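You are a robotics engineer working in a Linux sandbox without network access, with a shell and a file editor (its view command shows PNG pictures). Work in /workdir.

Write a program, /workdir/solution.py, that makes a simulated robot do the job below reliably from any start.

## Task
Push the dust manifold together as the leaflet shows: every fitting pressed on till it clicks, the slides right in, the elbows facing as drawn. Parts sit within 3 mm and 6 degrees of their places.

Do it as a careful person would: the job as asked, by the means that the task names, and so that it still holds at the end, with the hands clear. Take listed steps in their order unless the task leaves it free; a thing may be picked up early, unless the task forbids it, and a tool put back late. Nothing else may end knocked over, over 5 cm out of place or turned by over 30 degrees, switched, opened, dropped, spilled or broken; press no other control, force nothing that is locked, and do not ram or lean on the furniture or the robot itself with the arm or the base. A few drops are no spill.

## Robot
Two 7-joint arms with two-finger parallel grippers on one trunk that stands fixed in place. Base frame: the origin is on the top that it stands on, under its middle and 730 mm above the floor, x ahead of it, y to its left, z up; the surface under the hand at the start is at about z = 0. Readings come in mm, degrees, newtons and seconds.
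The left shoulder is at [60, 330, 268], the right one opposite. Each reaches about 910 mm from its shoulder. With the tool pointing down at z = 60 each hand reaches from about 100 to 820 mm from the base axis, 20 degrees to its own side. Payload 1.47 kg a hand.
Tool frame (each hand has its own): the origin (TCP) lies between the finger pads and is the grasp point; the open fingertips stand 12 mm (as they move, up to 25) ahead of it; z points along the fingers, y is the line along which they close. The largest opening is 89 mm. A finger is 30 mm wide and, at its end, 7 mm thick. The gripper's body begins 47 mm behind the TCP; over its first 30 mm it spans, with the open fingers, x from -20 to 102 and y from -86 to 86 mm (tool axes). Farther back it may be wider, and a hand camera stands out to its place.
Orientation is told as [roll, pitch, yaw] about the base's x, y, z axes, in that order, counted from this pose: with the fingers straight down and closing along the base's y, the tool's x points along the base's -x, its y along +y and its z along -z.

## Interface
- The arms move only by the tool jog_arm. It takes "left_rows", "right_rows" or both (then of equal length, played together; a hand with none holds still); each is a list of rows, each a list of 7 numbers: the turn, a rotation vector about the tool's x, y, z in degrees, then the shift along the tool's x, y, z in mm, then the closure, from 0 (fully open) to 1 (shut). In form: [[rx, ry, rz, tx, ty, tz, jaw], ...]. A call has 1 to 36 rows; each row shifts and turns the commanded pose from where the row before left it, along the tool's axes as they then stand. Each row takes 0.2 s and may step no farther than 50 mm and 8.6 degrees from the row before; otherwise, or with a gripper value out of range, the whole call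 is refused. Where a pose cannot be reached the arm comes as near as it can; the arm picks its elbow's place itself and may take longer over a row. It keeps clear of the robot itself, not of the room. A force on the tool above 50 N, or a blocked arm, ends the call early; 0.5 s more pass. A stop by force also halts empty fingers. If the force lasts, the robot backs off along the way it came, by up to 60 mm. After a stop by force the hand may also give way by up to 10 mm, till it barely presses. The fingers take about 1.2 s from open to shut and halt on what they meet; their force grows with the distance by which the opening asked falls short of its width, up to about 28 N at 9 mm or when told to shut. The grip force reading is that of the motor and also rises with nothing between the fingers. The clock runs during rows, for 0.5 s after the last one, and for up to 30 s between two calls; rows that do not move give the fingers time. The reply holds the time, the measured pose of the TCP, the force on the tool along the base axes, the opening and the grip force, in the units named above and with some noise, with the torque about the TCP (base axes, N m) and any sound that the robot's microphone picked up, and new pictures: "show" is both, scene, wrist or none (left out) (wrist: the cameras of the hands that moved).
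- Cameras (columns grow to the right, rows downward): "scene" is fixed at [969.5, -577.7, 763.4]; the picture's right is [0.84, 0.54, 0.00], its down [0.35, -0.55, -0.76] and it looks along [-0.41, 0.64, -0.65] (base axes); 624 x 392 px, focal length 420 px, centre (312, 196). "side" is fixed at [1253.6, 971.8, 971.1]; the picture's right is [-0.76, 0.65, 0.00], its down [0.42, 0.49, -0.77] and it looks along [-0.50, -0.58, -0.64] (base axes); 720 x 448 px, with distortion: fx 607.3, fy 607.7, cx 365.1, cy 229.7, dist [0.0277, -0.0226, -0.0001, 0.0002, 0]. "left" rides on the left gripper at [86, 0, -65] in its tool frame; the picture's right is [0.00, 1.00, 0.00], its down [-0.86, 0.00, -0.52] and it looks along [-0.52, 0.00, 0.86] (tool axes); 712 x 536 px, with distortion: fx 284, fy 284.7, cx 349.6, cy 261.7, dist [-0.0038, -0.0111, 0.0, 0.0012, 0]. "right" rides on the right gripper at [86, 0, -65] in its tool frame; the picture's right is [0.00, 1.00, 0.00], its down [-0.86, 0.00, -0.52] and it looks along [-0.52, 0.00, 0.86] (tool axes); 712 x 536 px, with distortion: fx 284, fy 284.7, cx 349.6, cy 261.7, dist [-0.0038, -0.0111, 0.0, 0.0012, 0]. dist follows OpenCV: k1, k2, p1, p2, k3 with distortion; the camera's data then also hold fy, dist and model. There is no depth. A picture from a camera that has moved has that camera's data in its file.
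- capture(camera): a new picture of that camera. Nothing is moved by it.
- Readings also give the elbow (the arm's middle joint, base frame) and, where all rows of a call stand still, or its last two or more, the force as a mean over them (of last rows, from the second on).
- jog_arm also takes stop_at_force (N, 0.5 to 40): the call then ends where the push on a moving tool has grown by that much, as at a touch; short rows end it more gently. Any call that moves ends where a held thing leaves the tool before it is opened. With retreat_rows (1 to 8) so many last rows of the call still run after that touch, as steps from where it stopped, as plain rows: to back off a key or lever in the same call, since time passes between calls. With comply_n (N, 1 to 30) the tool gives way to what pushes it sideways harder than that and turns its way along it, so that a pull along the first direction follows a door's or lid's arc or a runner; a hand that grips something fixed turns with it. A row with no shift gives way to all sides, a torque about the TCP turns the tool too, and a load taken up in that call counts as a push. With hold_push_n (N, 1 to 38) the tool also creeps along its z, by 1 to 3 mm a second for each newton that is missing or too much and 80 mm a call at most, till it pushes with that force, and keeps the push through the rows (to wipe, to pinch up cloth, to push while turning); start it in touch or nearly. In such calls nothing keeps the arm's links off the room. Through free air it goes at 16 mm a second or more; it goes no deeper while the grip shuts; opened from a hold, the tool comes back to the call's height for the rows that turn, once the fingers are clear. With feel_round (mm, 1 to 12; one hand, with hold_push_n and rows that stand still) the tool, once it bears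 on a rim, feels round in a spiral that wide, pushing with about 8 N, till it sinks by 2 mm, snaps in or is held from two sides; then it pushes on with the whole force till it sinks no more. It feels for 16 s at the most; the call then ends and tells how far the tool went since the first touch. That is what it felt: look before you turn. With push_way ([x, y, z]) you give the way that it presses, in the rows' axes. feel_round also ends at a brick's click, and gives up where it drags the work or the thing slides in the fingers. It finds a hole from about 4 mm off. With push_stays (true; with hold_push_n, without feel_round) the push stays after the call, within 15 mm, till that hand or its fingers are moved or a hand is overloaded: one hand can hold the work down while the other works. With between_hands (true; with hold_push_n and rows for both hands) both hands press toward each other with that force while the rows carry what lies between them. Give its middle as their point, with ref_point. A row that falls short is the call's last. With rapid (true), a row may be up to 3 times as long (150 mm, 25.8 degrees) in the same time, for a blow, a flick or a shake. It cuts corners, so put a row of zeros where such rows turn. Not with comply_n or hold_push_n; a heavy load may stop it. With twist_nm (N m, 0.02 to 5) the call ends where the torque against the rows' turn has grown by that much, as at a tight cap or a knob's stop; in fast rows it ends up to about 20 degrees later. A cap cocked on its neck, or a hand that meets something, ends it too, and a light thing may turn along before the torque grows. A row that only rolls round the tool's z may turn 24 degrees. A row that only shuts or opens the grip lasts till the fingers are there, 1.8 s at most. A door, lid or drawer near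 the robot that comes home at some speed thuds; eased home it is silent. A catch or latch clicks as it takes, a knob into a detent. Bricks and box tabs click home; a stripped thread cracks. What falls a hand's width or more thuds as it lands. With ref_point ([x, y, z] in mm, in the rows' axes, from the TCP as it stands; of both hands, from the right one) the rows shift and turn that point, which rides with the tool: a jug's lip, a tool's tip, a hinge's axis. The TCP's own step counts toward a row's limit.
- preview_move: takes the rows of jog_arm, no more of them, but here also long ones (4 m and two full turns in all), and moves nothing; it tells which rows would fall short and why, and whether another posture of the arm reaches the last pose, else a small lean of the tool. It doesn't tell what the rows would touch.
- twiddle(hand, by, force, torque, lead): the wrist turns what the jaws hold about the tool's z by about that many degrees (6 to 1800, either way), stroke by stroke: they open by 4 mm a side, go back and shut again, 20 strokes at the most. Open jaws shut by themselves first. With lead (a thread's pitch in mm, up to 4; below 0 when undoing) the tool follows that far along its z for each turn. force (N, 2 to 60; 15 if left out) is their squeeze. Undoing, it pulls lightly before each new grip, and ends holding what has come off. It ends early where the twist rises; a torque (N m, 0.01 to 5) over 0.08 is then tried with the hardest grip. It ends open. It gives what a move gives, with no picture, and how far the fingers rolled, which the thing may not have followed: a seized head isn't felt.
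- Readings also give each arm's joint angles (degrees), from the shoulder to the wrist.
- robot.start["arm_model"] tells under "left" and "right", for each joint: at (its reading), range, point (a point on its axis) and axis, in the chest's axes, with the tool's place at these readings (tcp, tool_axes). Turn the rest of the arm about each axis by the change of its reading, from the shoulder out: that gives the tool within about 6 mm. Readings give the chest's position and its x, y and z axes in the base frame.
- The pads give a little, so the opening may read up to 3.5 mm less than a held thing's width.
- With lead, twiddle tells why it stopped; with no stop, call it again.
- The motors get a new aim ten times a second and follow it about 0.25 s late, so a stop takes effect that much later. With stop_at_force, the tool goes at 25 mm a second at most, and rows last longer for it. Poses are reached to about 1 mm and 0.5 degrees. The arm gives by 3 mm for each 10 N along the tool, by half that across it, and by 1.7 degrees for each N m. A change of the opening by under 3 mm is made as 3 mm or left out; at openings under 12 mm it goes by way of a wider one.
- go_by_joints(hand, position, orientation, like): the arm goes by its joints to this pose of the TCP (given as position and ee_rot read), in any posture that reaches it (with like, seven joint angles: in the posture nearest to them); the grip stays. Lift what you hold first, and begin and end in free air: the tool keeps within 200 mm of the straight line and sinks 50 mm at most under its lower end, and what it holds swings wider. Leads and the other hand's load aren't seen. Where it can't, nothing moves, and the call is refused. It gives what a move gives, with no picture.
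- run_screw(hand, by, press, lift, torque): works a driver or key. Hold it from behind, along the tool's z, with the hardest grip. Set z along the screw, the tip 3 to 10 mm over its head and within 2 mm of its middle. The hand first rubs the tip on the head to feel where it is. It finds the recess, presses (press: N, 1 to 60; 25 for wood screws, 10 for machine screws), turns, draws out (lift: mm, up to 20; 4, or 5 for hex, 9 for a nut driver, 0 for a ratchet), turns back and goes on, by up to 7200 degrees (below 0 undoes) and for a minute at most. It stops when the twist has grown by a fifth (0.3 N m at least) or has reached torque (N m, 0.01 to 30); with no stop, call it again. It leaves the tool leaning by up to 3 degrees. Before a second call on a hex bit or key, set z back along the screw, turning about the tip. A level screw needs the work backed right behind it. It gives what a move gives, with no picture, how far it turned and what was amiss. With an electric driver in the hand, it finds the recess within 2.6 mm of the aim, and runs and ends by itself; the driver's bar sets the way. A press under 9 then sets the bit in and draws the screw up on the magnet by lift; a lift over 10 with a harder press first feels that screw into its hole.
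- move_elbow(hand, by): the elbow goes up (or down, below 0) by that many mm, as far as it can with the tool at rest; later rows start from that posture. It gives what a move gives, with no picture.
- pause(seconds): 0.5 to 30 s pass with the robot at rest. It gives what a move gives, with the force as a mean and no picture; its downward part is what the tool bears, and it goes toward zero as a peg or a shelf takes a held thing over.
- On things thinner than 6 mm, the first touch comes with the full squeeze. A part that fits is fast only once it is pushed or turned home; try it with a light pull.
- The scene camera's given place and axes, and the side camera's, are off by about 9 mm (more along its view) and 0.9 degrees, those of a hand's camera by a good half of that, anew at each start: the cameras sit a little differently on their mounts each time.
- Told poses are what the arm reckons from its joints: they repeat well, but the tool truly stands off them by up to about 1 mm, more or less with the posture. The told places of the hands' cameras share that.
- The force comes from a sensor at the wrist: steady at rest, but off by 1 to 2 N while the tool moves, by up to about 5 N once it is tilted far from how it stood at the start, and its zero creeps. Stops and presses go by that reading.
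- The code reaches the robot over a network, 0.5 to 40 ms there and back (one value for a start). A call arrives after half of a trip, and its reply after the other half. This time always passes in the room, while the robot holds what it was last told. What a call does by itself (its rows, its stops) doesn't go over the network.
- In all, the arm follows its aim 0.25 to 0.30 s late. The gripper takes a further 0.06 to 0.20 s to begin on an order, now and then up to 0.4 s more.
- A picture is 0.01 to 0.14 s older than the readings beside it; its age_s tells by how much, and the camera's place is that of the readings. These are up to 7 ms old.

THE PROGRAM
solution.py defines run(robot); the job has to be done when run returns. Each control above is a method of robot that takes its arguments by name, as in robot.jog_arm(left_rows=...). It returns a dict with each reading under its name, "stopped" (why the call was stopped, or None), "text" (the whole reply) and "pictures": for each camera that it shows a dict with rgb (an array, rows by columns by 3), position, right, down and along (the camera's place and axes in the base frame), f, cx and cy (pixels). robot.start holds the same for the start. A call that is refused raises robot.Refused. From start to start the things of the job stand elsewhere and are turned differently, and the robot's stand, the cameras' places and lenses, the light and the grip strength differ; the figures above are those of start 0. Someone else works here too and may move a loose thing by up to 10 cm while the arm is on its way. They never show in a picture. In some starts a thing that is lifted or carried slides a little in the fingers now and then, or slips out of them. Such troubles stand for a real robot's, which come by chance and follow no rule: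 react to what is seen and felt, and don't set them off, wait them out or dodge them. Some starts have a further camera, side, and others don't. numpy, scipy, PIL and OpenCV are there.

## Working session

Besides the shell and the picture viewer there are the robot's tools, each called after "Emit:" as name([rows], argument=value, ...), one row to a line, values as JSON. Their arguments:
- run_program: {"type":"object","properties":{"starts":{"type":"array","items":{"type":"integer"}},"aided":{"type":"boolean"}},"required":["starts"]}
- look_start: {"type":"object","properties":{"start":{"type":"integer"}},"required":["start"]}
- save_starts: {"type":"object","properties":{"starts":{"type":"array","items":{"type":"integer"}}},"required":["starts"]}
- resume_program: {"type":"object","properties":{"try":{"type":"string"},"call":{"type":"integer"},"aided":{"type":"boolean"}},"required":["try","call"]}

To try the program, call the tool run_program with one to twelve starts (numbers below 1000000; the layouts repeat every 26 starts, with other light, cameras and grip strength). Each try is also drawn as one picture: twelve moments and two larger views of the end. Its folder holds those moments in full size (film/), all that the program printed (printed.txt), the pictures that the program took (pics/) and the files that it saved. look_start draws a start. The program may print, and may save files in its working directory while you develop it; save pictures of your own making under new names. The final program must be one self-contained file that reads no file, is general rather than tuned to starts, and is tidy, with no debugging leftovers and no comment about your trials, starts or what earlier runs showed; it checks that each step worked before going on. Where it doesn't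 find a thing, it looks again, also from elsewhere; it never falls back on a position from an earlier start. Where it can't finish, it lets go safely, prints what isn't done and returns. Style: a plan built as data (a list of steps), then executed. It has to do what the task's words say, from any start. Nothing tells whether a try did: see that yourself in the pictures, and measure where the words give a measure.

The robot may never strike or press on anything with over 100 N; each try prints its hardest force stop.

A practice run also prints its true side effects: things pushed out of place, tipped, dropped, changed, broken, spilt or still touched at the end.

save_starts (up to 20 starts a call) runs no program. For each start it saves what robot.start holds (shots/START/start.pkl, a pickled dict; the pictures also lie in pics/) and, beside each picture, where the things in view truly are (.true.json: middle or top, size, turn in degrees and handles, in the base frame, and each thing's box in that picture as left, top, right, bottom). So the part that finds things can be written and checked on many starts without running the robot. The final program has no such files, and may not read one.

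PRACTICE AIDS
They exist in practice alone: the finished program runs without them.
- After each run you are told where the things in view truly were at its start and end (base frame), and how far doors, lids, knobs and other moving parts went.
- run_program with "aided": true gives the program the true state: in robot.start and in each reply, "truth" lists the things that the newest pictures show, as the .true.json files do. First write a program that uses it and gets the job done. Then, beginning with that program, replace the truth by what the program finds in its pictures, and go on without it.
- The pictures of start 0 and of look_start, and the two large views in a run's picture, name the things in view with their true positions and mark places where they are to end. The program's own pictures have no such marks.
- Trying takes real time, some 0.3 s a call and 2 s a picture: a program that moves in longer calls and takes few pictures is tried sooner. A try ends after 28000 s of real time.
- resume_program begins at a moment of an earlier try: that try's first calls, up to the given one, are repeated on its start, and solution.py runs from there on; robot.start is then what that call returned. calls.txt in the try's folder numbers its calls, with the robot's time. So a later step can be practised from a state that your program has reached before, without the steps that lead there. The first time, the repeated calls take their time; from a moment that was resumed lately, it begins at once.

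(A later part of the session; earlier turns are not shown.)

```bash
cd /workdir && sed -n '436,565p' runs/032_start166/log.txt | cut -c1-210
```

```text
 > fit blue slide
   > confirm blue slide
     . #299 447s go_ l [329.9, 104.1, 787.5] F [-0.6, -1.8, 0.4] w 67.3  dq 1 
     . #300 453s go_ r [636.1, -205.1, 141.1] F [-0.7, -0.1, 0.0] w 51.4  dq 3 
     . #301 PIC 64 right
     . #302 457s go_ r [666.6, -203.9, 144.7] F [0.3, 0.2, -0.4] w 51.1  dq 1 
     . #303 PIC 65 right
     < confirm 0.65 True err [ 0.1  1.2 -0.3] tilt 13.0/12 yaw -145.4/-146.0 
   > next_move
     < next_move  4.2 REST r14/13 r14/0 
   > pick_up 
     . #304 460s jog r [666.6, -204.0, 144.6] F [0.1, -0.3, -0.3] w 25.2   
     . #305 461s go_ r [672.4, -177.2, 101.7] F [0.1, 0.1, -0.5] w 25.2  dq 1 
     > sighting 
       . #306 PIC 66 right
       < sighting 0.67 [ 0.2  0.2 -0.2] [ 0.1 -0.  -0.1] 
     . #307 463s jog r [667.3, -177.4, 84.0] F [0.3, 0.1, 0.2] w 25.2 stop=6  
     . #308 465s jog r [662.9, -177.5, 63.8] F [0.1, 0.1, 0.2] w 25.5 stop=6  
     . #309 467s jog r [659.6, -177.2, 48.1] F [0.4, -0.1, -0.1] w 25.2 stop=6  
     . #310 468s jog r [656.7, -176.6, 39.7] F [0.5, -0.1, -0.1] w 25.2 stop=6  
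     . #311 469s jog r [656.7, -176.6, 39.7] F [0.6, -0.2, 0.1] w 14.1   
     . #312 470s jog r [656.9, -176.5, 43.1] F [0.3, 0.0, -0.6] w 14.1   
     . #313 473s jog r [656.4, -176.6, 109.5] F [0.4, 0.1, -0.6] w 14.1   
     > check_grasp
       . #314 PIC 67 right
       < check_grasp 0.55 0.55 [-0.1 -0.8 -0.6] [-0.3  0.   0. ] err [-0.7  1.6 -0.2] tilt 13.1/12 yaw -145.4/-146.0 
   > set_down 
     . #315 475s go_ r [430.4, -106.5, 111.1] F [0.2, -0.2, -0.1] w 14.1  dq 0 
     > check_grasp
       . #316 PIC 68 right
       < check_grasp 0.52 0.52 [ 0.5 -0.  -0.2] [-0.7 -0.2 -0.2] err [ 0.9  1.2 -0.3] tilt 0.8/1 yaw 149.9/150.0 
     . #317 480s jog r [431.1, -106.1, 47.9] F [0.0, 0.1, 0.0] w 14.1 stop=5  
     . #318 483s jog r [431.3, -105.9, 41.2] F [-0.2, 0.1, 0.4] w 14.1 stop=3  STOP stopped in row 10 (right hand): the force on the tool changed by as much as was asked; the commanded pose now lies on the row'
     . #319 484s jog r [431.3, -105.9, 41.1] F [-0.2, 0.0, 0.0] w 24.8   
     . #320 487s jog r [431.9, -105.0, 106.2] F [0.0, -0.1, -0.2] w 24.8 stop=8  
   > confirm blue slide
     . #321 493s go_ r [411.4, -53.3, 127.6] F [-1.2, -0.4, 0.2] w 24.8  dq 3 
     . #322 PIC 69 right
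     . #323 499s go_ r [470.2, -157.3, 135.7] F [0.4, 0.4, -0.1] w 24.8  dq 4 
     . #324 PIC 70 right
     < confirm 0.64 True err [0.5 0.7 0.8] tilt 0.1/0 yaw 150.3/150.0 
   > next_move
     < next_move  1.9 l14/0 l14/0 
   > pick_up 
     . #325 501s go_ r [529.9, -138.0, 528.5] F [0.2, 0.3, -0.2] w 24.8  dq 0 
     . #326 503s go_ r [393.0, -219.4, 788.6] F [-0.8, -0.4, -0.2] w 24.8  dq 2 
     . #327 505s jog l [329.2, 104.8, 788.1] F [-1.0, -1.8, 0.1] w 24.8   
     . #328 507s go_ l [485.5, -75.2, 489.5] F [-0.5, -0.9, 0.3] w 24.8  dq 1 
     . #329 508s go_ l [433.8, -100.1, 109.2] F [-0.7, -0.1, -0.3] w 24.8  dq 1 
     > sighting 
       . #330 PIC 71 left
       < sighting 0.60 [-0.3  0.1 -0. ] [-0.1 -0.  -0.1] 
     . #331 510s jog l [434.6, -100.2, 91.1] F [-0.2, 0.0, 0.2] w 24.8 stop=6  
     . #332 512s jog l [434.7, -100.5, 70.3] F [-0.6, -0.3, 0.2] w 24.8 stop=6  
     . #333 514s jog l [434.4, -100.3, 55.1] F [-0.4, -0.3, -0.2] w 24.8 stop=6  
     . #334 515s jog l [434.8, -99.2, 45.1] F [-0.8, -0.1, 0.1] w 24.8 stop=6  
     . #335 516s jog l [434.0, -100.0, 45.0] F [-0.3, -0.2, -0.1] w 0.0   
     . #336 518s jog l [434.0, -100.0, 45.0] F [-0.4, 0.0, -0.2] w 24.8   
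     . #337 521s jog l [434.0, -99.6, 110.6] F [-0.4, -0.2, -0.2] w 24.8 stop=8  
     !! HALT pick_up the blue slide could not be gripped 0.60
   > let_go
   > confirm blue slide
     . #338 523s go_ l [476.5, -85.0, 489.6] F [-0.5, -1.1, -0.2] w 24.8  dq 3 
     . #339 525s go_ l [321.7, 93.4, 787.2] F [-0.6, -1.9, 0.4] w 24.8  dq 7 
     . #340 528s go_ r [508.5, -104.5, 534.8] F [-0.9, -0.2, 0.1] w 24.8  dq 2 
     . #341 532s go_ r [410.7, -53.3, 128.4] F [-1.1, -0.2, 0.1] w 24.8  dq 2 
     . #342 PIC 72 right
     . #343 538s go_ r [481.2, -184.0, 118.5] F [0.8, 0.7, -0.4] w 24.8  dq 3 
     . #344 PIC 73 right
     . #345 541s go_ r [420.8, -101.8, 148.2] F [-0.2, -0.2, 0.1] w 24.8  dq 2 
     . #346 PIC 74 right
     < confirm 0.03 0.01 0.59 0.59 0.59 True err [0.2 0.7 0.4] tilt 0.2/0 yaw 149.3/149.0 
   > next_move
     < next_move  4.3 r14/30 r14/30 
   > pick_up 
     . #347 544s go_ r [639.6, -144.1, 169.4] F [-1.3, -0.4, -0.1] w 24.8  dq 2 
     . #348 546s go_ r [468.9, -136.6, 101.9] F [-0.2, 0.4, 0.1] w 24.8  dq 2 
     > sighting 
       . #349 PIC 75 right
       < sighting 0.42 0.53 [-0.9 -0.6  0.1] [-1.6  1.  -0.1] 
     . #350 548s jog r [473.4, -130.5, 83.2] F [-0.1, -0.1, -0.1] w 24.8 stop=6  
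     . #351 550s jog r [479.3, -120.0, 67.5] F [0.3, 0.0, -0.2] w 24.8 stop=6  
     . #352 552s jog r [483.1, -114.4, 54.3] F [0.1, 0.3, -0.3] w 24.8 stop=6  
     . #353 553s jog r [485.8, -109.5, 46.2] F [-0.1, 0.3, -0.3] w 24.8 stop=6  
     . #354 554s jog r [485.9, -109.5, 46.3] F [-0.1, 0.0, -0.1] w 14.1   
     . #355 556s jog r [485.6, -109.7, 50.3] F [0.2, 0.3, -0.6] w 14.1   
     . #356 558s jog r [485.3, -108.9, 108.6] F [-0.2, 0.0, -0.6] w 0.0   STOP stopped in row 9 (right hand): the held thing left the tool; the commanded pose is now the measured one stopped in row 9 (right han
     > check_grasp
       !! HALT check_grasp the blue slide slipped out of the fingers 
   > let_go
   > confirm blue slide
     . #357 562s go_ r [479.5, -88.4, 136.2] F [-0.8, -0.6, 0.1] w 0.0  dq 4 
     . #358 PIC 76 right
     . #359 568s go_ r [525.4, -160.9, 125.3] F [0.6, 0.3, -0.6] w 0.0  dq 2 
     . #360 PIC 77 right
     . #361 572s go_ r [491.6, -130.5, 139.7] F [-0.1, 0.0, 0.1] w 0.0  dq 0 
     . #362 PIC 78 right
     < confirm 0.06 0.09 0.50 0.50 0.50 True err [-0.4  1.6 -0.8] tilt 113.0/113 yaw -39.9/-35.0 
   > next_move
     < next_move  NONE 
   > make_room
   !! HALT fit the hands find no way to take the blue slide to its seat 0.59 0.42 0.53 0.06 0.09 0.50 0.50 0.50
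 > fit yellow slide
   > confirm yellow slide
     . #363 576s go_ r [653.1, -274.6, 146.0] F [-1.0, -0.1, 0.2] w 0.0  dq 0 
     . #364 PIC 79 right
     . #365 580s go_ r [620.5, -299.3, 147.7] F [-0.4, 0.1, -0.2] w 0.0  dq 3 
     . #366 PIC 80 right
     < confirm 0.73 True err [0.7 1.1 0.1] tilt 0.4/0 yaw -42.8/-43.0 
   > next_move
     < next_move  2.3 r14/15 r14/15 
   > pick_up 
     . #367 582s jog r [620.5, -299.1, 147.6] F [-0.4, 0.0, -0.3] w 24.8   
     . #368 585s go_ r [634.8, -307.0, 108.1] F [-0.3, -0.2, 0.1] w 24.8  dq 1 
     > sighting 
       . #369 PIC 81 right
       < sighting 0.69 [-0.2 -0.3 -0.2] [-0.1  0.  -0. ] 
     . #370 587s jog r [631.8, -310.7, 89.4] F [-0.4, 0.0, 0.0] w 24.8 stop=6  
     . #371 588s jog r [627.9, -314.0, 69.6] F [-0.1, 0.3, 0.1] w 24.8 stop=6  
     . #372 590s jog r [624.8, -316.1, 55.1] F [-0.4, 0.2, 0.1] w 24.8 stop=6  
     . #373 592s jog r [623.5, -318.7, 45.7] F [-0.4, -0.2, -0.2] w 24.8 stop=6  
     . #374 594s jog r [623.5, -318.7, 45.6] F [-0.3, 0.1, 0.0] w 14.1   
     . #375 594s jog r [623.9, -318.6, 50.4] F [-0.5, -0.1, -0.4] w 14.1   
     . #376 597s jog r [623.6, -317.6, 106.5] F [-0.4, 0.0, -0.1] w 0.0   STOP stopped in row 9 (right hand): the held thing left the tool; the commanded pose is now the measured one stopped in row 9 (right han
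     > check_grasp
       !! HALT check_grasp the yellow slide slipped out of the fingers 
   > let_go
   > confirm yellow slide
     . #377 602s go_ r [627.5, -297.6, 139.5] F [-1.1, -0.5, 0.1] w 0.0  dq 3 
     . #378 PIC 82 right
```

```bash
cd /workdir && cat src/c_things.py; cat show.py
```

```text
# ---------------------------------------------------------------- the things on the bench

# How strongly a fit resists each shift and turn away from the pose that it starts from, and each single step.
FREE, LEVEL = (0, 0, 0, 0, 0, 0), (0, 0, 1e12, 1e12, 1e12, 0)
KNOWN, NEAR, STEADY = (10, 10, 10, 6, 6, 6), (1, 1, 1, 10, 10, 10), (3, 3, 3, 80, 80, 30)
PINCHED = .7, 6, .7, 2, .2, 2
DAMPING = .02, .02, .02, .01, .01, .01

# The chamber's ports as x, y and pipe radius, and the heights at which things sit on them.
PORTS = {"red": (-100, -42, 20), "yellow": (5, -42, 16), "blue": (105, -42, 12.5),
         "cap": (-50, 52, 18), "adaptor": (60, 52, 22.5)}
DECK, FLANGE, STUB, SOCKET, PLATE_TOP, SLOT = 55, 63, 14, 15, 29, (19.6, 24.1)
RISER_LENGTHS = {"red": 84, "yellow": 69, "blue": 54}
ELBOW_FACINGS = {"red": 180, "yellow": -90, "blue": 0}
SIZES = {"red": "large", "yellow": "medium", "blue": "small"}


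@dataclass(eq=False)
class Thing:
    name: str
    shape: Shape
    pose: np.ndarray = None
    stiffness: tuple = LEVEL
    in_shadow: bool = False
    axes: np.ndarray = field(default_factory=lambda: np.eye(3))
    damping = DAMPING

    @property
    def middle(self):
        return carry(self.pose, self.shape.middle)

    def nudge(self, change):
        self.pose = twist(self.middle, (change.reshape(2, 3) @ self.axes.T).ravel()) @ self.pose


@dataclass(eq=False)
class Part(Thing):
    """A loose part. Its seat is its pose on its mate, or else on the chamber; sits is its pose on the chamber once it is on.

    Sides tells how many turns about z look alike, 0 for all. Its crown is where the fingertips can bear on it
    from above, its leads are other poses that it may have, and its failures are holds that came to nothing.
    """
    stiffness: tuple = FREE
    kind: str = ""
    colour: str = ""
    radius: float = 0.0
    sides: int = 1
    mate: str = ""
    seat: np.ndarray = None
    handles: tuple = ()
    crown: "Handle" = None
    leads: list = field(default_factory=list)
    failures: list = field(default_factory=list)
    sits: np.ndarray = None
    held_fast: bool = False

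    @property
    def fitted(self):
        return self.sits is not None

    @property
    def is_round(self):
        return self.sides == 0


@dataclass
class Handle:
    """A place where a part can be pinched, along any of some directions."""
    centre: tuple
    width: float
    directions: np.ndarray
    cost: float = 0.0


def outline(half_x, half_y, z):
    return [(-half_x, -half_y, z), (half_x, -half_y, z), (half_x, half_y, z), (-half_x, half_y, z), (-half_x, -half_y, z)]


def socket(radius, paint):
    """The inside and the outside of a socket, from its floor round its lip."""
    return [(radius + 1, STUB, paint), (radius + 1.3, 0, paint), (radius + 3.35, 0, paint)]


def chamber_shape():
    box = Block((-150, -90, 0), (150, 90, DECK), ("any", "any", "wood"), lines=[outline(149.6, 89.6, DECK)])
    flange, top = FLANGE - .6, FLANGE + STUB - .2
    return Shape(box, *(Tube([(0, DECK, None), (r + 5.8, DECK, "dark"), (r + 5.8, flange, "dark"), (r - .25, flange, "white"),
                              (r - .25, top, "white"), (r - 3, top, "any"), (r - 3, flange, None), (0, flange, None)], (x, y, 0))
                        for x, y, r in PORTS.values()))


def leaflet_shape():
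    lines = [[(-210, 0, 0), (210, 0, 0), (210, 0, 305), (-210, 0, 305), (-210, 0, 0)]]
    lines += [[(-201, 0, z), (201, 0, z)] for z in (145, 279)] + [[(x, 0, 9), (x, 0, 279)] for x in (-100, 0, 100)]
    return Shape(Block((-210, 0, 0), (210, 3, 305), "paper", lines=lines, frame=pose(rotation=turn(-30 * X)), spacing=6),
                 Block((-210, 0, 0), (210, 193, 2), "paper", spacing=6,
                       lines=[[(-210, 0, 2), (-210, 193, 2), (210, 193, 2), (210, 0, 2)]]))


def board_shape():
    return Shape(Block((-125, -155, 0), (125, 155, 9), ("any", "any", "grey"), lines=[outline(125, 155, 9)]))


def pegs_shape():
    return Shape(*(Tube([(0, 9, None), (r, 9, "any"), (r, 22, "peg"), (0, 22, None)], (x, y, 0))
                   for x, y, r in ((60, 0, 14.5), (-60, -40, 10.5), (60, -100, 7))))


def cap_shape():
    return Shape(Tube([(0, STUB, "green"), *socket(17.5, "green"), (20.85, 20, "green"), (0, 20, None)]))


def adaptor_shape():
    return Shape(Tube([*socket(22, "dark"), (25.35, SOCKET, "dark"), (22, 18.6, "dark"), (17.3, 43.3, "dark"),
                       (16.4, 66, "dark"), (14.6, 66, "dark"), (14.6, 43.3, None), (19.5, STUB, None)]))


def gate_shape(r, paint):
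    stub, bore, top = r - .25, r - 3.4, PLATE_TOP + STUB
    return Shape(Tube([*socket(r, paint), (r + 3.35, 14.4, None), (stub, 14.4, None), (stub, 28.8, paint), (stub, top, paint),
                       (bore, top, paint), (bore, 28.8, None), (bore, STUB, None)]),
                 Block((-r - 8, -r - 8.1, 14.4), (r + 8, r + 8.1, 28.8), paint, bore=bore))


def slide_shape(r, paint):
    side, end = r + 2.25, r + 17.2
    edges = [[(-side, -end, 4.2), (side, -end, 4.2), (side, end - 4, 4.2), (side - 2, end, 2.6), (2 - side, end, 2.6),
              (-side, end - 4, 4.2), (-side, -end, 4.2)], [(-side, end - 4, 4.2), (side, end - 4, 4.2)]]
    return Shape(Block((-side, -end, 0), (side, end, 4.2), "any", lines=edges),
                 Block((-6.6, 1.2 - end, 4.2), (6.6, 16.3 - end, 21.5), paint))


def riser_shape(r, length, paint):
    return Shape(Tube([*socket(r, "white"), (r + 3.45, 15.4, "white"), (r + .1, 19.2, "white"), (r + .1, 22.6, paint),
                       (r + .1, 31.8, "white"), (r + .1, length + .1, "white"), (r - 2.7, length + .1, "any"),
                       (r - 2.7, 32, None), (r - 2.7, STUB, None)]))


def elbow_shape(r):
    ring = 19.1 + (r + 3) * np.pi / 2
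    return Shape(Tube([*socket(r, "grey"), (r + 3.35, 15.2, "grey"), (r, 19.1, "grey"), (r, ring - .1, "dark"),
                       (r + 1.6, ring - .1, "dark"), (r + 1.6, ring + 11.9, "dark"), (r - 3, ring + 11.9, "dark"),
                       (r - 3, ring, None), (r - 3, STUB, None)], bend=(19.1, r + 3)))


def all_parts():
    """The loose parts by name."""
    def port(name):
        return pose((*PORTS[name][:2], FLANGE))

    round_z = level(np.arange(0, 180, 15))
    parts = [Part("cap", cap_shape(), kind="cap", colour="green", sides=0, seat=port("cap"),
                  handles=[Handle(12 * Z, 42.5, [Y])], crown=Handle(20 * Z, 14, [Y])),
             Part("adaptor", adaptor_shape(), kind="adaptor", colour="dark", sides=0, seat=port("adaptor"),
                  handles=[Handle(55 * Z, 35.5, [Y]), Handle(8 * Z, 52, [Y], 1), Handle(33 * Z, 66, [Z], 6)],
                  crown=Handle(66 * Z, 22, [Y]))]
    for colour, size in SIZES.items():
        r, length = PORTS[colour][2], RISER_LENGTHS[colour]
        gate, riser = f"{colour} gate", f"{size} riser"
        knob, mouth, bend_top = (0, -r - 8.5, 14), (r + 9, 0, r + 22), (-3, 0, 19 + np.sqrt((r + 4) * (3 * r + 2)))
        parts += [
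            Part(gate, gate_shape(r, colour), kind="gate", colour=colour, radius=r, sides=4, seat=port(colour),
                 handles=[Handle(22 * Z, 2 * r + 16, [X, Y]), Handle(36 * Z, 2 * r, round_z[::2], .5)],
                 crown=Handle((PLATE_TOP + STUB) * Z, 2 * r - 11, round_z)),
            Part(f"{colour} slide", slide_shape(r, colour), kind="slide", colour=colour, radius=r,
                 mate=gate, seat=pose((0, -13, 19.7)),
                 handles=[Handle(knob, 14, [X]), Handle(knob, 15.5, [Y], .3), Handle((0, -r - 9, 2), 2 * r + 4, [X], 3)],
                 crown=Handle((0, 2, 1), 2 * r + 48, [Y])),
            Part(riser, riser_shape(r, length, colour), kind="riser", colour=colour, radius=r, sides=0,
                 mate=gate, seat=pose(PLATE_TOP * Z),
                 handles=[Handle((length - 15) * Z, 2 * r, [Y]), Handle((length / 2 + 6) * Z, 2 * r, [Y]),
                          Handle(8 * Z, 2 * r + 7, [Y], 1.5), Handle(length / 2 * Z, length, [Z], 6)],
                 crown=Handle(length * Z, 2 * r - 11, [Y])),
            Part(f"{size} elbow", elbow_shape(r), kind="elbow", colour="dark", radius=r,
                 mate=riser, seat=pose((length - STUB) * Z, turn(ELBOW_FACINGS[colour] * Z)),
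                 handles=[Handle(8 * Z, 2 * r + 7, round_z), Handle((5.75, 0, 19), 2 * r + 18.5, [X], .5),
                          Handle(mouth, 2 * r + 3, round_z @ turn(90 * Y), 1.6)],
                 crown=Handle(bend_top, 0, [X]))]
    return {part.name: part for part in parts}
from dev import *
import sys
# show.py run half pic[:x] ...   overlay of the current part (x: none)
R=Run(sys.argv[1]); half=float(sys.argv[2]); ims=[]
for a in sys.argv[3:]:
    n=int(a.split(':')[0]); m=a.split(':')[1] if ':' in a else ''
    v=R.view(n); b=R.bench(n); p=b.part
    if len(a.split(':'))>2: p=b.parts[a.split(':')[2].replace('_',' ')]
    if 'n' in m:
        e=R.pics[n+1]
        if b.held: p.pose=[a for a in b.rig.arms if a.side==R.pics[n]['holder']][0].tool@e['grasp']
        else: p.pose=e['poses'][p.name]
        b.chamber.pose=e['poses']['chamber']
    th=[] if 'x' in m else [p]+([b.chamber] if 'c' in m else [])
    im=overlay(th,v,p.middle if half else None,half,size=520 if half else 712,gamma=.7,others=[b.chamber,p],r=0 if not half else 1)
    cv2.putText(im,str(n),(5,20),0,.6,(255,0,0),2); ims.append(im)
k=3 if half else 2
while len(ims)%k and len(ims)>k: ims.append(0*ims[0])
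cv2.imwrite('/workdir/v/show.png',np.vstack([np.hstack(ims[i:i+k]) for i in range(0,len(ims),k)])[...,::-1])
```

```bash
cd /workdir && export OMP_NUM_THREADS=1 OPENBLAS_NUM_THREADS=1 && python show.py 032_start166 55 76:nx 77:nx 78:nx 76:n 77:n 78:n
```

```text
(no output)
```

View /workdir/v/show.png

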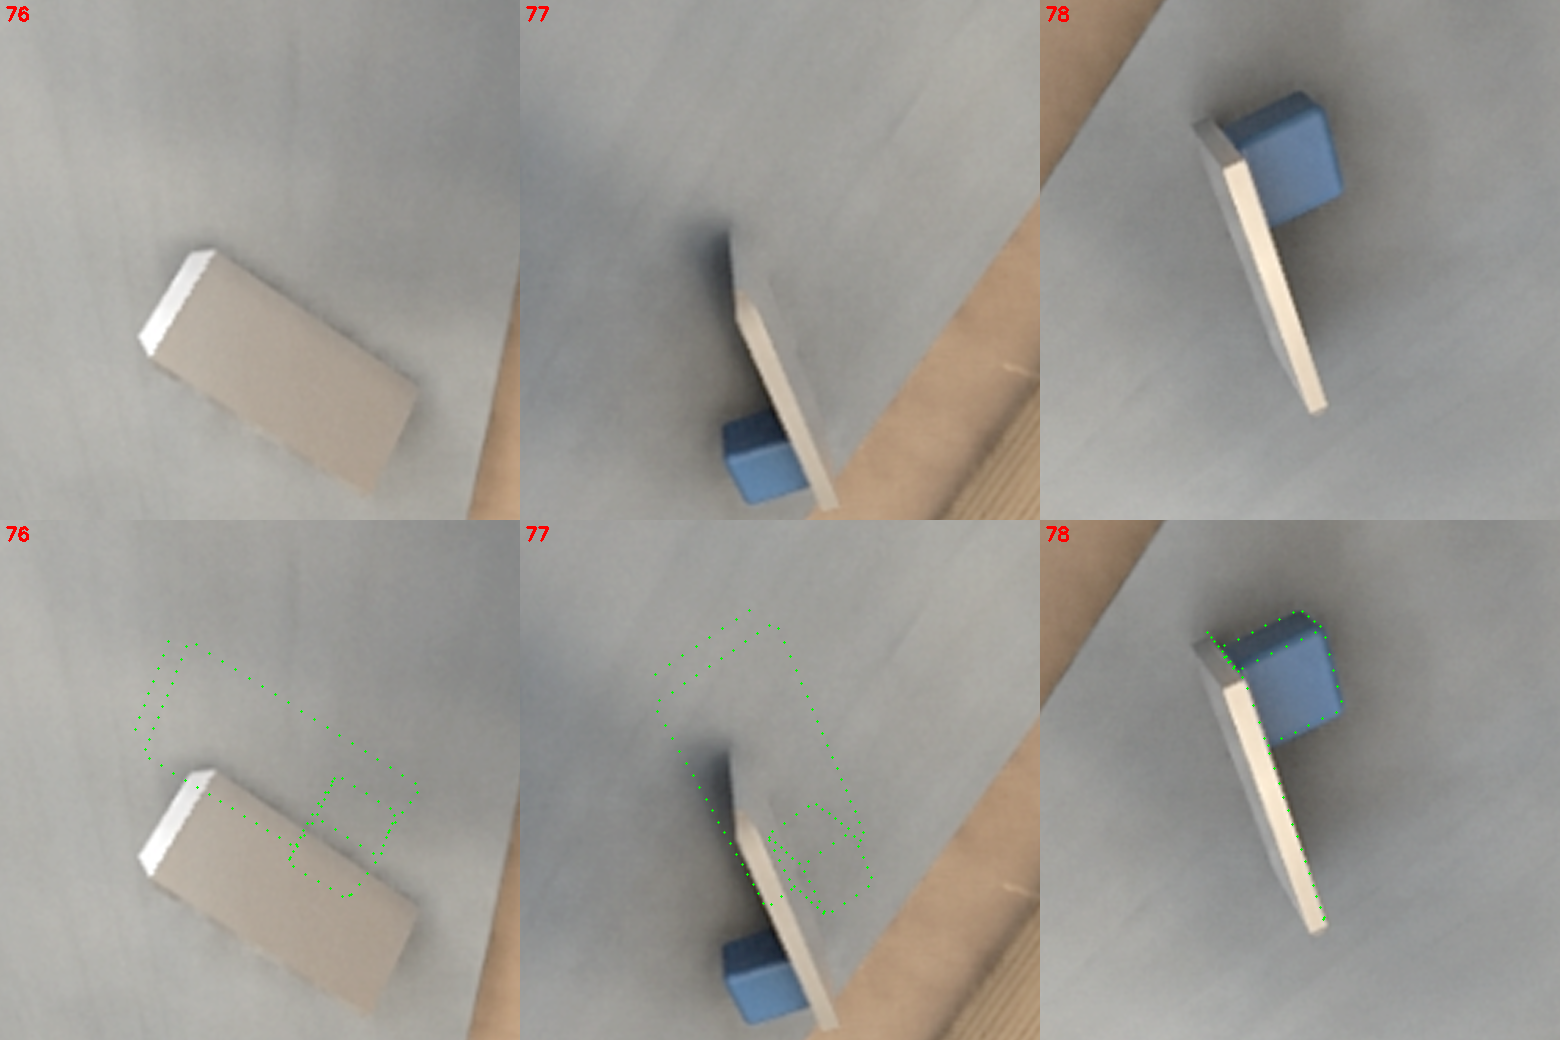

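```bash
cd /workdir && cat src/g_find.py | head -150; cat src/h_bench.py | sed -n '100,330p'
```

```text
# ---------------------------------------------------------------- finding things

CLOSING_IN = 3, 2.5, 2, 1.4, 1, .7
SURE, FAIRLY_SURE, DOUBTFUL, LOST = .42, .33, .27, .2


def grid(xs, ys, zs=(0,)):
    return np.stack(np.meshgrid(xs, ys, zs), -1).reshape(-1, 3).astype(float)


def yawed(rotations, step, span=360):
    """Each of the rotations, turned about the vertical in steps."""
    return (turn(np.arange(0, span, step)[:, None] * Z)[:, None] @ np.asarray(rotations)).reshape(-1, 3, 3)


def resting(shape, rotations, spots):
    """Poses in which the shape, turned each way, has its middle over each spot and its lowest point on it."""
    places = -rotations @ shape.middle
    places[:, 2] = -(rotations[:, 2] @ shape.hull.T).min(1)
    return pose(places + spots[:, None], rotations).reshape(-1, 4, 4)


def best_fits(thing, poses, views, others, slacks, count=200):
    """Copies of the thing fitted from each of the poses, with their support, the best first."""
    fits = []
    for start in poses:
        fit = replace(thing, pose=start)
        refine([fit], views, slacks, others, count)
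        fits.append((support(fit, views, others, slacks[-1]), fit))
    return sorted(fits, key=lambda pair: -pair[0])


def fit_near(part, views, others):
    """The best fit of a part that may have shifted and tipped from its pose; a pinched one only along the pads."""
    if part.stiffness == PINCHED:
        steps = np.arange(-18, 19, 3)
        tips, shifts = np.arange(-40, 41, 4)[:, None] * part.axes[:, 1], grid(steps, [0], steps) @ part.axes.T
    else:
        tips = np.vstack([np.zeros(3)] + [angle * spread(angle ** 2 // 4) for angle in (8, 16, 24, 32)])
        part, shifts = replace(part, stiffness=FREE), grid(*[np.arange(-12, 13, 3)] * 3)
    poses, scores = scan(part.shape, pose(part.middle, turn(tips)) @ pose(-part.middle) @ part.pose, shifts, views, 2.2)
    return best_fits(part, [part.pose, *poses[distinct(part.shape, poses, scores, 5, 3)]], views, others, CLOSING_IN)[0]


def fit_in(view, thing, others):
    """A thing as one view has it, which may be some mm from where other views have it, since the arms err differently."""
    thing, slacks = replace(thing, stiffness=STEADY), (4, *CLOSING_IN)
    near = best_fits(thing, [thing.pose], [view], others, slacks, 700)[0]
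    if near[0] > SURE:
        return near
    starts = shifted(thing.pose, 5 * level(np.arange(0, 360, 45)) @ view.pose[:3, :3].T)
    far = best_fits(thing, starts, [view], others, slacks, 700)[0]
    return far if far[0] > near[0] + .04 else near


def fits_of_large(thing, rotations, centre, reach, views, others, known=()):
    """The likeliest poses of a large thing within reach of a point on the bench, with those thought of before."""
    steps = np.arange(-reach // 60, reach // 60 + 1) * 60
    spots = grid(steps, steps)
    spots = spots[np.linalg.norm(spots, axis=1) < reach] + centre * (X + Y)
    shifts = grid(np.arange(-25, 26, 10), np.arange(-25, 26, 10))
    poses, scores = scan(thing.shape, resting(thing.shape, rotations, spots), shifts, views, 9)
    return best_fits(thing, [*known, *poses[distinct(thing.shape, poses, scores, 10, 25)]], views, others, (12, 8, 6, 4, 3))


def stances(part):
    """Orientations spread over all that look different."""
    if part.is_round:
        return np.stack([swing(Z, axis) for axis in np.vstack([Z, -Z, level(np.arange(0, 360, 10)), spread(260)])])
    tilts = np.stack([swing(up, Z) for up in np.vstack([np.eye(3), -np.eye(3), spread(120)])])
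    return yawed(tilts[azimuth_of(tilts[:, 2]) % 360 < 360 / part.sides], 15)


def look_alikes(part):
    """A part's pose, and those with its ends swapped, which can be mistaken for it."""
    flips = [X - Z] if part.kind == "elbow" else [X] if part.is_round else [X, Y]
    return [part.pose] + [part.pose @ turned_about(part.shape.middle, 180 * unit(axis)) for axis in flips]


def overlaps(a, b):
    """Whether two things, where they are thought to be, take up the same room."""
    if np.linalg.norm(a.middle - b.middle) > a.shape.radius + b.shape.radius:
        return False
    a, b = sorted((a, b), key=lambda thing: thing.shape.radius)
    apart = b.shape.tree.query(carry(inverse(b.pose) @ a.pose, evenly(a.shape.points, 150)), distance_upper_bound=4)[0]
    return np.isfinite(apart).mean() > .3


def views_of(point, views, others, count):
    """The views that show a point best, from directions that differ."""
    views = [view for view in views if view.sees(point[None], others)[0]]
    rays = unit([view.eye - point for view in views]).reshape(-1, 3)
    merits, chosen = np.array([min(view.scale_at(point), 1.6) * view.local(point)[2] / np.linalg.norm(view.eye - point)
                               for view in views]), []
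    for _ in range(min(count, len(views))):
        chosen.append(merits.argmax())
        merits *= np.minimum(angle_between(rays, rays[chosen[-1]]) / 40, 1)
    return [views[i] for i in dict.fromkeys(chosen)]


def votes(points, views, others=()):
    """For each paint and point, from 0 to 1, how far the views agree that the point has that paint."""
    sums, weights = np.zeros((len(PAINTS), len(points)), np.float32), np.full(len(points), .7)
    for view in views:
        seen = view.sees(points, others)
        columns, rows = np.round(view.project(points[seen])).astype(int).T
        weight = np.minimum((350 / np.linalg.norm(points[seen] - view.eye, axis=1)) ** 3, 1.5)
        sums[:, seen] += view.paints[:, rows, columns] * weight / 255
        weights[seen] += weight
    return sums / weights


def dip(profile):
    """How far a profile sinks between higher values on both sides."""
    return (np.minimum(np.maximum.accumulate(profile), np.maximum.accumulate(profile[::-1])[::-1]) - profile).max()


def slot_shade(gate, view, others):
    """How many pixels high a view shows the side of a gate where its slot should be, and how dark a band runs along it."""
    r = gate.radius
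    face = carry(gate.pose, grid([*np.linspace(-.8, .8, 9) * r, -r - 5.2, r + 5.2], [-r - 8], np.linspace(16.5, 26.7, 18)))
    pixels, seen = view.project(face).reshape(11, 18, 2).astype(np.float32), view.sees(face, others).reshape(11, 18).all(1)
    if seen[:9].sum() < 4 or not seen[9:].any() or angle_between(view.eye - face.mean(0), -gate.pose[:3, 1]) > 78:
        return 0.0, 0.0
    light = 2 * np.log(cv2.remap(view.image, pixels, None, cv2.INTER_LINEAR).max(2) + .02)
    middle, margins = np.median(light[:9][seen[:9]], 0), light[9:][seen[9:]].mean(0)
    height = abs(np.linalg.det([unit(pixels[8, 9] - pixels[0, 9]), pixels[4, -1] - pixels[4, 0]]))
    return height, min(dip(middle), dip(middle - margins))
        for arm in self.rig.arms:
            arm.confine()

    def first_look(self):
        """Finds the large things while the arms stay where they are, since nothing is known yet of what is near them."""
        for arm in self.rig.arms:
            if arm.tool[2, 3] < 345:
                arm.move(shifted(arm.aim, (350 - arm.tool[2, 3]) * Z), step=30)
        views = [view for arm in self.rig.arms for view in arm.look_round()]
        self.find_large_things(views, self.rig.look(Camera("scene")))
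        self.mark_limits()
        return views

    def tour(self, turned=0):
        """Pictures of the chamber from both hands, and of each board and what lies round it from four sides."""
        views = []
        for arm in self.rig.arms:
            arm.other.park()
            for board in self.boards:
                if self.nearest_arms(board.middle)[0] is arm:
                    leans = (28, 0), (28, 25), (28, -25), (15, 0), (3, 0), (40, 180)
                    views += [arm.look_at(board.middle, slanted(azimuth_of(board.pose[:3, 0]) + turned + side, *leans), 330)
                              for side in (0, 90, 180, 270)]
            ahead = azimuth_of(self.chamber.middle - arm.linkage.shoulder) + turned / 2
            for side in (-110, 0, 110):
                leans = (25, 0), (25, 40), (25, -40), (45, 0), (50, -side / 2), (55, -side)
                views.append(arm.look_at(self.chamber.middle, slanted(ahead + side, *leans), 210))
        return self.balanced(views)

    def take_stock(self, views):
        """Works out from the views how the hands' cameras sit and where everything is."""
        cameras = list(dict.fromkeys(view.camera for view in views))
        for camera in cameras:
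            if self.calibrate(camera, views, np.vstack([np.zeros(3), 11 * spread(10)])) < .4:
                raise Halt(f"the {camera.name} camera cannot make out the chamber")
        refine([self.chamber], views, (2, 1.2, .8), also=cameras)
        self.find_leaflet_and_boards(self.balanced(views))
        self.mark_limits()
        self.find_parts(self.parts.values(), self.balanced(views), self.chamber.middle, 800)
        refine([self.chamber, *self.boards, *self.loose], views, (1, .7, .6), self.things(), also=cameras)
        pegs = [board.pose @ pose(rotation=turn(yaw * Z)) for board in self.boards for yaw in (0, 180)]
        self.pegs = [fit for _, fit in best_fits(Thing("pegs", pegs_shape()), pegs, views, self.things(), (1.5, 1))[:1]]

    def floor_at(self, points):
        """The height of the surface under points, leaving out the boards."""
        return DECK * np.all(abs(carry(inverse(self.chamber.pose), points)[..., :2]) < (150, 90), axis=-1)

    def free_spots(self, part, rotation):
        """Level places on the bench or a board where a part, so turned, can be put, and how much room there is round each."""
        feet = np.vstack([np.zeros(3)] + [arm.linkage.shoulder * (X + Y) for arm in self.rig.arms])
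        standing = np.vstack([feet] + [carry(thing.pose, thing.shape.hull) for thing in (self.chamber, *self.boards)])
        borders = ConvexHull(standing[:, :2]).equations
        spots = grid(np.arange(0, 900, 15), np.arange(-800, 800, 15))
        spots = spots[(spots[:, :2] @ borders[:, :2].T + borders[:, 2]).max(1) < -65]
        taken = np.vstack([carry(thing.pose, thing.shape.cloud[::5]) for thing in self.things(but=part)])
        room = np.minimum(cKDTree(taken[:, :2]).query(spots[:, :2])[0], cdist(spots, feet).min(1) - 110)
        reach = np.linalg.norm((part.shape.hull - part.shape.middle) @ rotation[:2].T, axis=1).max()
        for board in self.boards:
            beyond = (abs(carry(inverse(board.pose), spots)[:, :2]) - board.shape.high[:2]).max(1)
            spots[beyond < 0, 2], room[abs(beyond) < reach + 4] = board.shape.high[2], 0
        return spots[room > reach + 18], room[room > reach + 18] - reach

    def best_fit(self, part, poses, views, others):
        """The best supported fit of a part, from these poses, that doesn't reach into what it lies on."""
        fits = [(sureness, fit) for sureness, fit in best_fits(part, poses, views, others, CLOSING_IN)
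                if carry(fit.pose, part.shape.hull)[:, 2].min() > self.floor_at(fit.middle) - 4]
        return fits[0] if fits else (0.0, replace(part, pose=poses[0]))

    def fit_at(self, part, seed, views, others):
        """The best fit of a part whose own colour shows at the seed."""
        poses = resting(part.shape, stances(part), (seed * (X + Y) + self.floor_at(seed) * Z)[None])
        poses = shifted(poses, (seed - carry(poses, part.shape.painted(part.colour).mean(0))) * (X + Y))
        steps = np.arange(-20, 21, 5)
        poses, scores = scan(part.shape, poses, grid(steps, steps, (0, 9)), views[:4], 3.5)
        poses = poses[distinct(part.shape, poses, scores, 40, 4)]
        poses, scores = scan(part.shape, poses, grid(*[(-3, -1.5, 0, 1.5, 3)] * 3), views, 2.5)
        sureness, fit = self.best_fit(part, poses[distinct(part.shape, poses, scores, 6, 6)], views, others)
        return self.best_fit(part, look_alikes(fit), views, others) if sureness > .2 else (sureness, fit)

    def find_parts(self, parts, views, centre, reach, others=None):
        """Looks for parts in the views, within reach of a point. Each gets its leads, and the best of them as its pose."""
        missing, steps = list(parts), np.arange(-reach, reach + 1, 5)
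        others = others or [thing for thing in self.things() if thing not in missing]
        points = grid(steps, steps, (10, 18, 26, 34, 44, 56)) + centre * (X + Y)
        points[:, 2] += self.floor_at(points)
        points = points[votes(points, views)[[list(PAINTS).index(part.colour) for part in missing]].max(0) > .1]
        points = points[Obstacles(others).tree.query(points, distance_upper_bound=9)[0] > 9]
        evidence, fits = dict(zip(PAINTS, votes(points, views, [self.chamber, self.leaflet]))), []

        def accept(least):
            for sureness, fit, part in sorted(fits, key=lambda entry: -entry[0]):
                if sureness > least and part in missing and not any(overlaps(fit, other) for other in others):
                    part.pose = fit.pose
                    missing.remove(part), others.append(part)
                    apart = part.shape.tree.query(carry(inverse(part.pose), points), distance_upper_bound=12)[0]
                    evidence[part.colour][apart < 12] = 0

        for colour in dict.fromkeys(part.colour for part in parts):
            for _ in range(30):
                rivals = [part for part in missing if part.colour == colour]
                if not rivals or evidence[colour].max(initial=0) < .25:
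                    break
                seed = points[evidence[colour].argmax()]
                evidence[colour][np.linalg.norm((points - seed)[:, :2], axis=1) < 24] = 0
                best_views = views_of(seed, views, [self.chamber, self.leaflet], 6)
                fits += [(*self.fit_at(part, seed, best_views, others), part) for part in rivals if best_views]
                accept(.42)
        accept(.27)
        for sureness, fit, part in sorted(fits, key=lambda entry: -entry[0]):
            known = [lead.middle for lead in part.leads] + ([] if part in missing else [part.middle])
            if sureness > .2 and all(np.linalg.norm(fit.middle - place) > 60 for place in known):
                part.leads.append(fit)
        return [part for part in parts if part not in missing]

    def manifold_in(self, views, part):
        """The manifold as the first view has it; the other views are shifted to agree, so that the arms' errors cancel out."""
        others = [self.leaflet, part]

        def fits_from(start):
            return [fit_in(view, replace(self.chamber, pose=start), others) for view in views]

        def best(fits):
            return max(fits, key=lambda pair: pair[0])

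        fits = fits_from(self.chamber.pose)
        if best(fits)[0] < FAIRLY_SURE:
            far = fits_from(fits_of_large(self.chamber, yawed([np.eye(3)], 6), self.chamber.middle, 160, views, others)[0][1].pose)
            fits = far if best(far)[0] > max(best(fits)[0] + .08, FAIRLY_SURE) else fits
        sureness, clearest = best(fits)
        if sureness < LOST:
            raise Halt("the chamber cannot be made out")
        if sureness > FAIRLY_SURE:
            self.chamber.pose = pose(clearest.pose[:3, 3] * (X + Y), turn(azimuth_of(clearest.pose[:3, 0]) * Z))
        for view, (_, fit) in zip(views, fits):
            view.told = fits[0][1].pose @ inverse(fit.pose) @ view.told
        return fits[0][1]

    def look_closely(self, point, azimuths, lean=35):
        """Pictures of a point from near by, toward each azimuth, by whichever arm gets there."""
        leans = [(lean, 0), (lean, 25), (lean, -25), (lean - 12, 0), (lean, 55), (lean, -55), (12, 0)]
        self.rig.obstacles, views = self.obstacles(), []
        for arm in self.nearest_arms(point):
            arm.other.park()
            for azimuth in azimuths[len(views):]:
                views += self.balanced([arm.look_at(point, slanted(azimuth, *leans), 195)
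                                        or arm.look_at(point, slanted(azimuth, *leans, (50, 110), (50, -110)), 300)])
            if views:
                break
        return views

    def confirm(self, part):
        """Takes a close look where a part is thought to be; if it is there, corrects its pose and gives the pictures."""
        ahead = azimuth_of(part.middle - self.nearest_arms(part.middle)[0].linkage.shoulder)
        views = self.look_closely(part.middle, [ahead - 55, ahead + 55])
        sureness, fit = self.best_fit(part, look_alikes(part), views, self.things(part)) if views else (0.0, part)
        if sureness < SURE and views:
            views += self.look_closely(part.middle, [ahead + 180])
            guesses, found = [fit.pose, fit_near(part, views, self.things(part))[1].pose], replace(part, leads=[])
            if self.find_parts([found], views, part.middle, 150, self.things(part)):
                guesses += look_alikes(found)
            sureness, fit = self.best_fit(part, guesses, views, self.things(part))
        rivals = [other for other in self.loose if other is not part and overlaps(fit, other)]
        if sureness < FAIRLY_SURE or any(support(rival, views, self.things(part), .7) > sureness for rival in rivals):
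            return None
        if overlaps(fit, self.leaflet) or overlaps(fit, self.chamber) and np.linalg.norm((self.seat_of(part) - fit.pose)[:3, 3]) > 20:
            return None
        part.pose = fit.pose
        self.follow_neighbours(part, views)
        return views

    def follow_neighbours(self, part, views):
        """Corrects the poses of the loose parts round one, which may have been nudged or moved."""
        astray = []
        for other in self.loose:
            if other is not part and np.linalg.norm(other.middle - part.middle) < 140:
                seen = views_of(other.middle, views, [self.chamber, self.leaflet], 3)
                if len(seen) > 1:
                    sureness, fit = self.best_fit(other, [other.pose], seen, self.things(other))
                    if sureness > FAIRLY_SURE:
                        other.pose = fit.pose
                    else:
                        astray.append(other)
        if astray:
            self.find_parts(astray, views, part.middle, 220)

    def find_slot(self, gate, views):
        """Turns a gate's pose so that its slot is on the right side; tells whether the slot could be made out."""
        quarters, others = pose(rotation=turn(np.arange(0, 360, 90)[:, None] * Z)), self.things(gate)
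        sides, best = gate.pose @ quarters, [(0.0, 0.0)] * 4
        unvisited = abs(sides[:, 2, 1]) < .7
        while True:
            for view in views:
                sureness, fit = best_fits(replace(gate, stiffness=NEAR), [gate.pose], [view], others, CLOSING_IN, 700)[0]
                if sureness > FAIRLY_SURE:
                    best = list(map(max, best, [slot_shade(replace(gate, pose=side), view, others) for side in fit.pose @ quarters]))
            heights, shades = np.transpose(best)
            slotted, plain = (heights > 5) & (shades > SHADED), (heights > 8.5) & (shades < PLAIN)
            unvisited &= ~plain
            if not unvisited.any() and not slotted.any():
                slotted = ~plain
            if slotted.sum() == 1:
                gate.pose = sides[slotted.argmax()]
                return True
            if not unvisited.any():
                return False
            side = np.argmax(unvisited * (1 + shades))
            views, unvisited[side] = self.look_closely(gate.middle, [azimuth_of(sides[side, :3, 1])], 52), False

    def locate(self, part):
        """Gives close pictures of a part; where it isn't as thought, follows other leads and then searches the bench anew."""
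        if part.pose is not None:
            self.last_seen.append(replace(part))
        for search in range(3):
            if search:
                self.rig.obstacles, part.leads = Obstacles(self.things() + self.last_seen, floor=60), []
                self.find_parts([part], self.tour(turned=45 * search), self.chamber.middle, 800)
            for _ in range(4):
                if part.pose is not None and (views := self.confirm(part)):
                    self.last_seen = [ghost for ghost in self.last_seen if ghost.name != part.name]
                    return views
                part.pose = part.leads.pop(0).pose if part.leads else None
        raise Halt(f"the {part.name} is nowhere to be seen")
```

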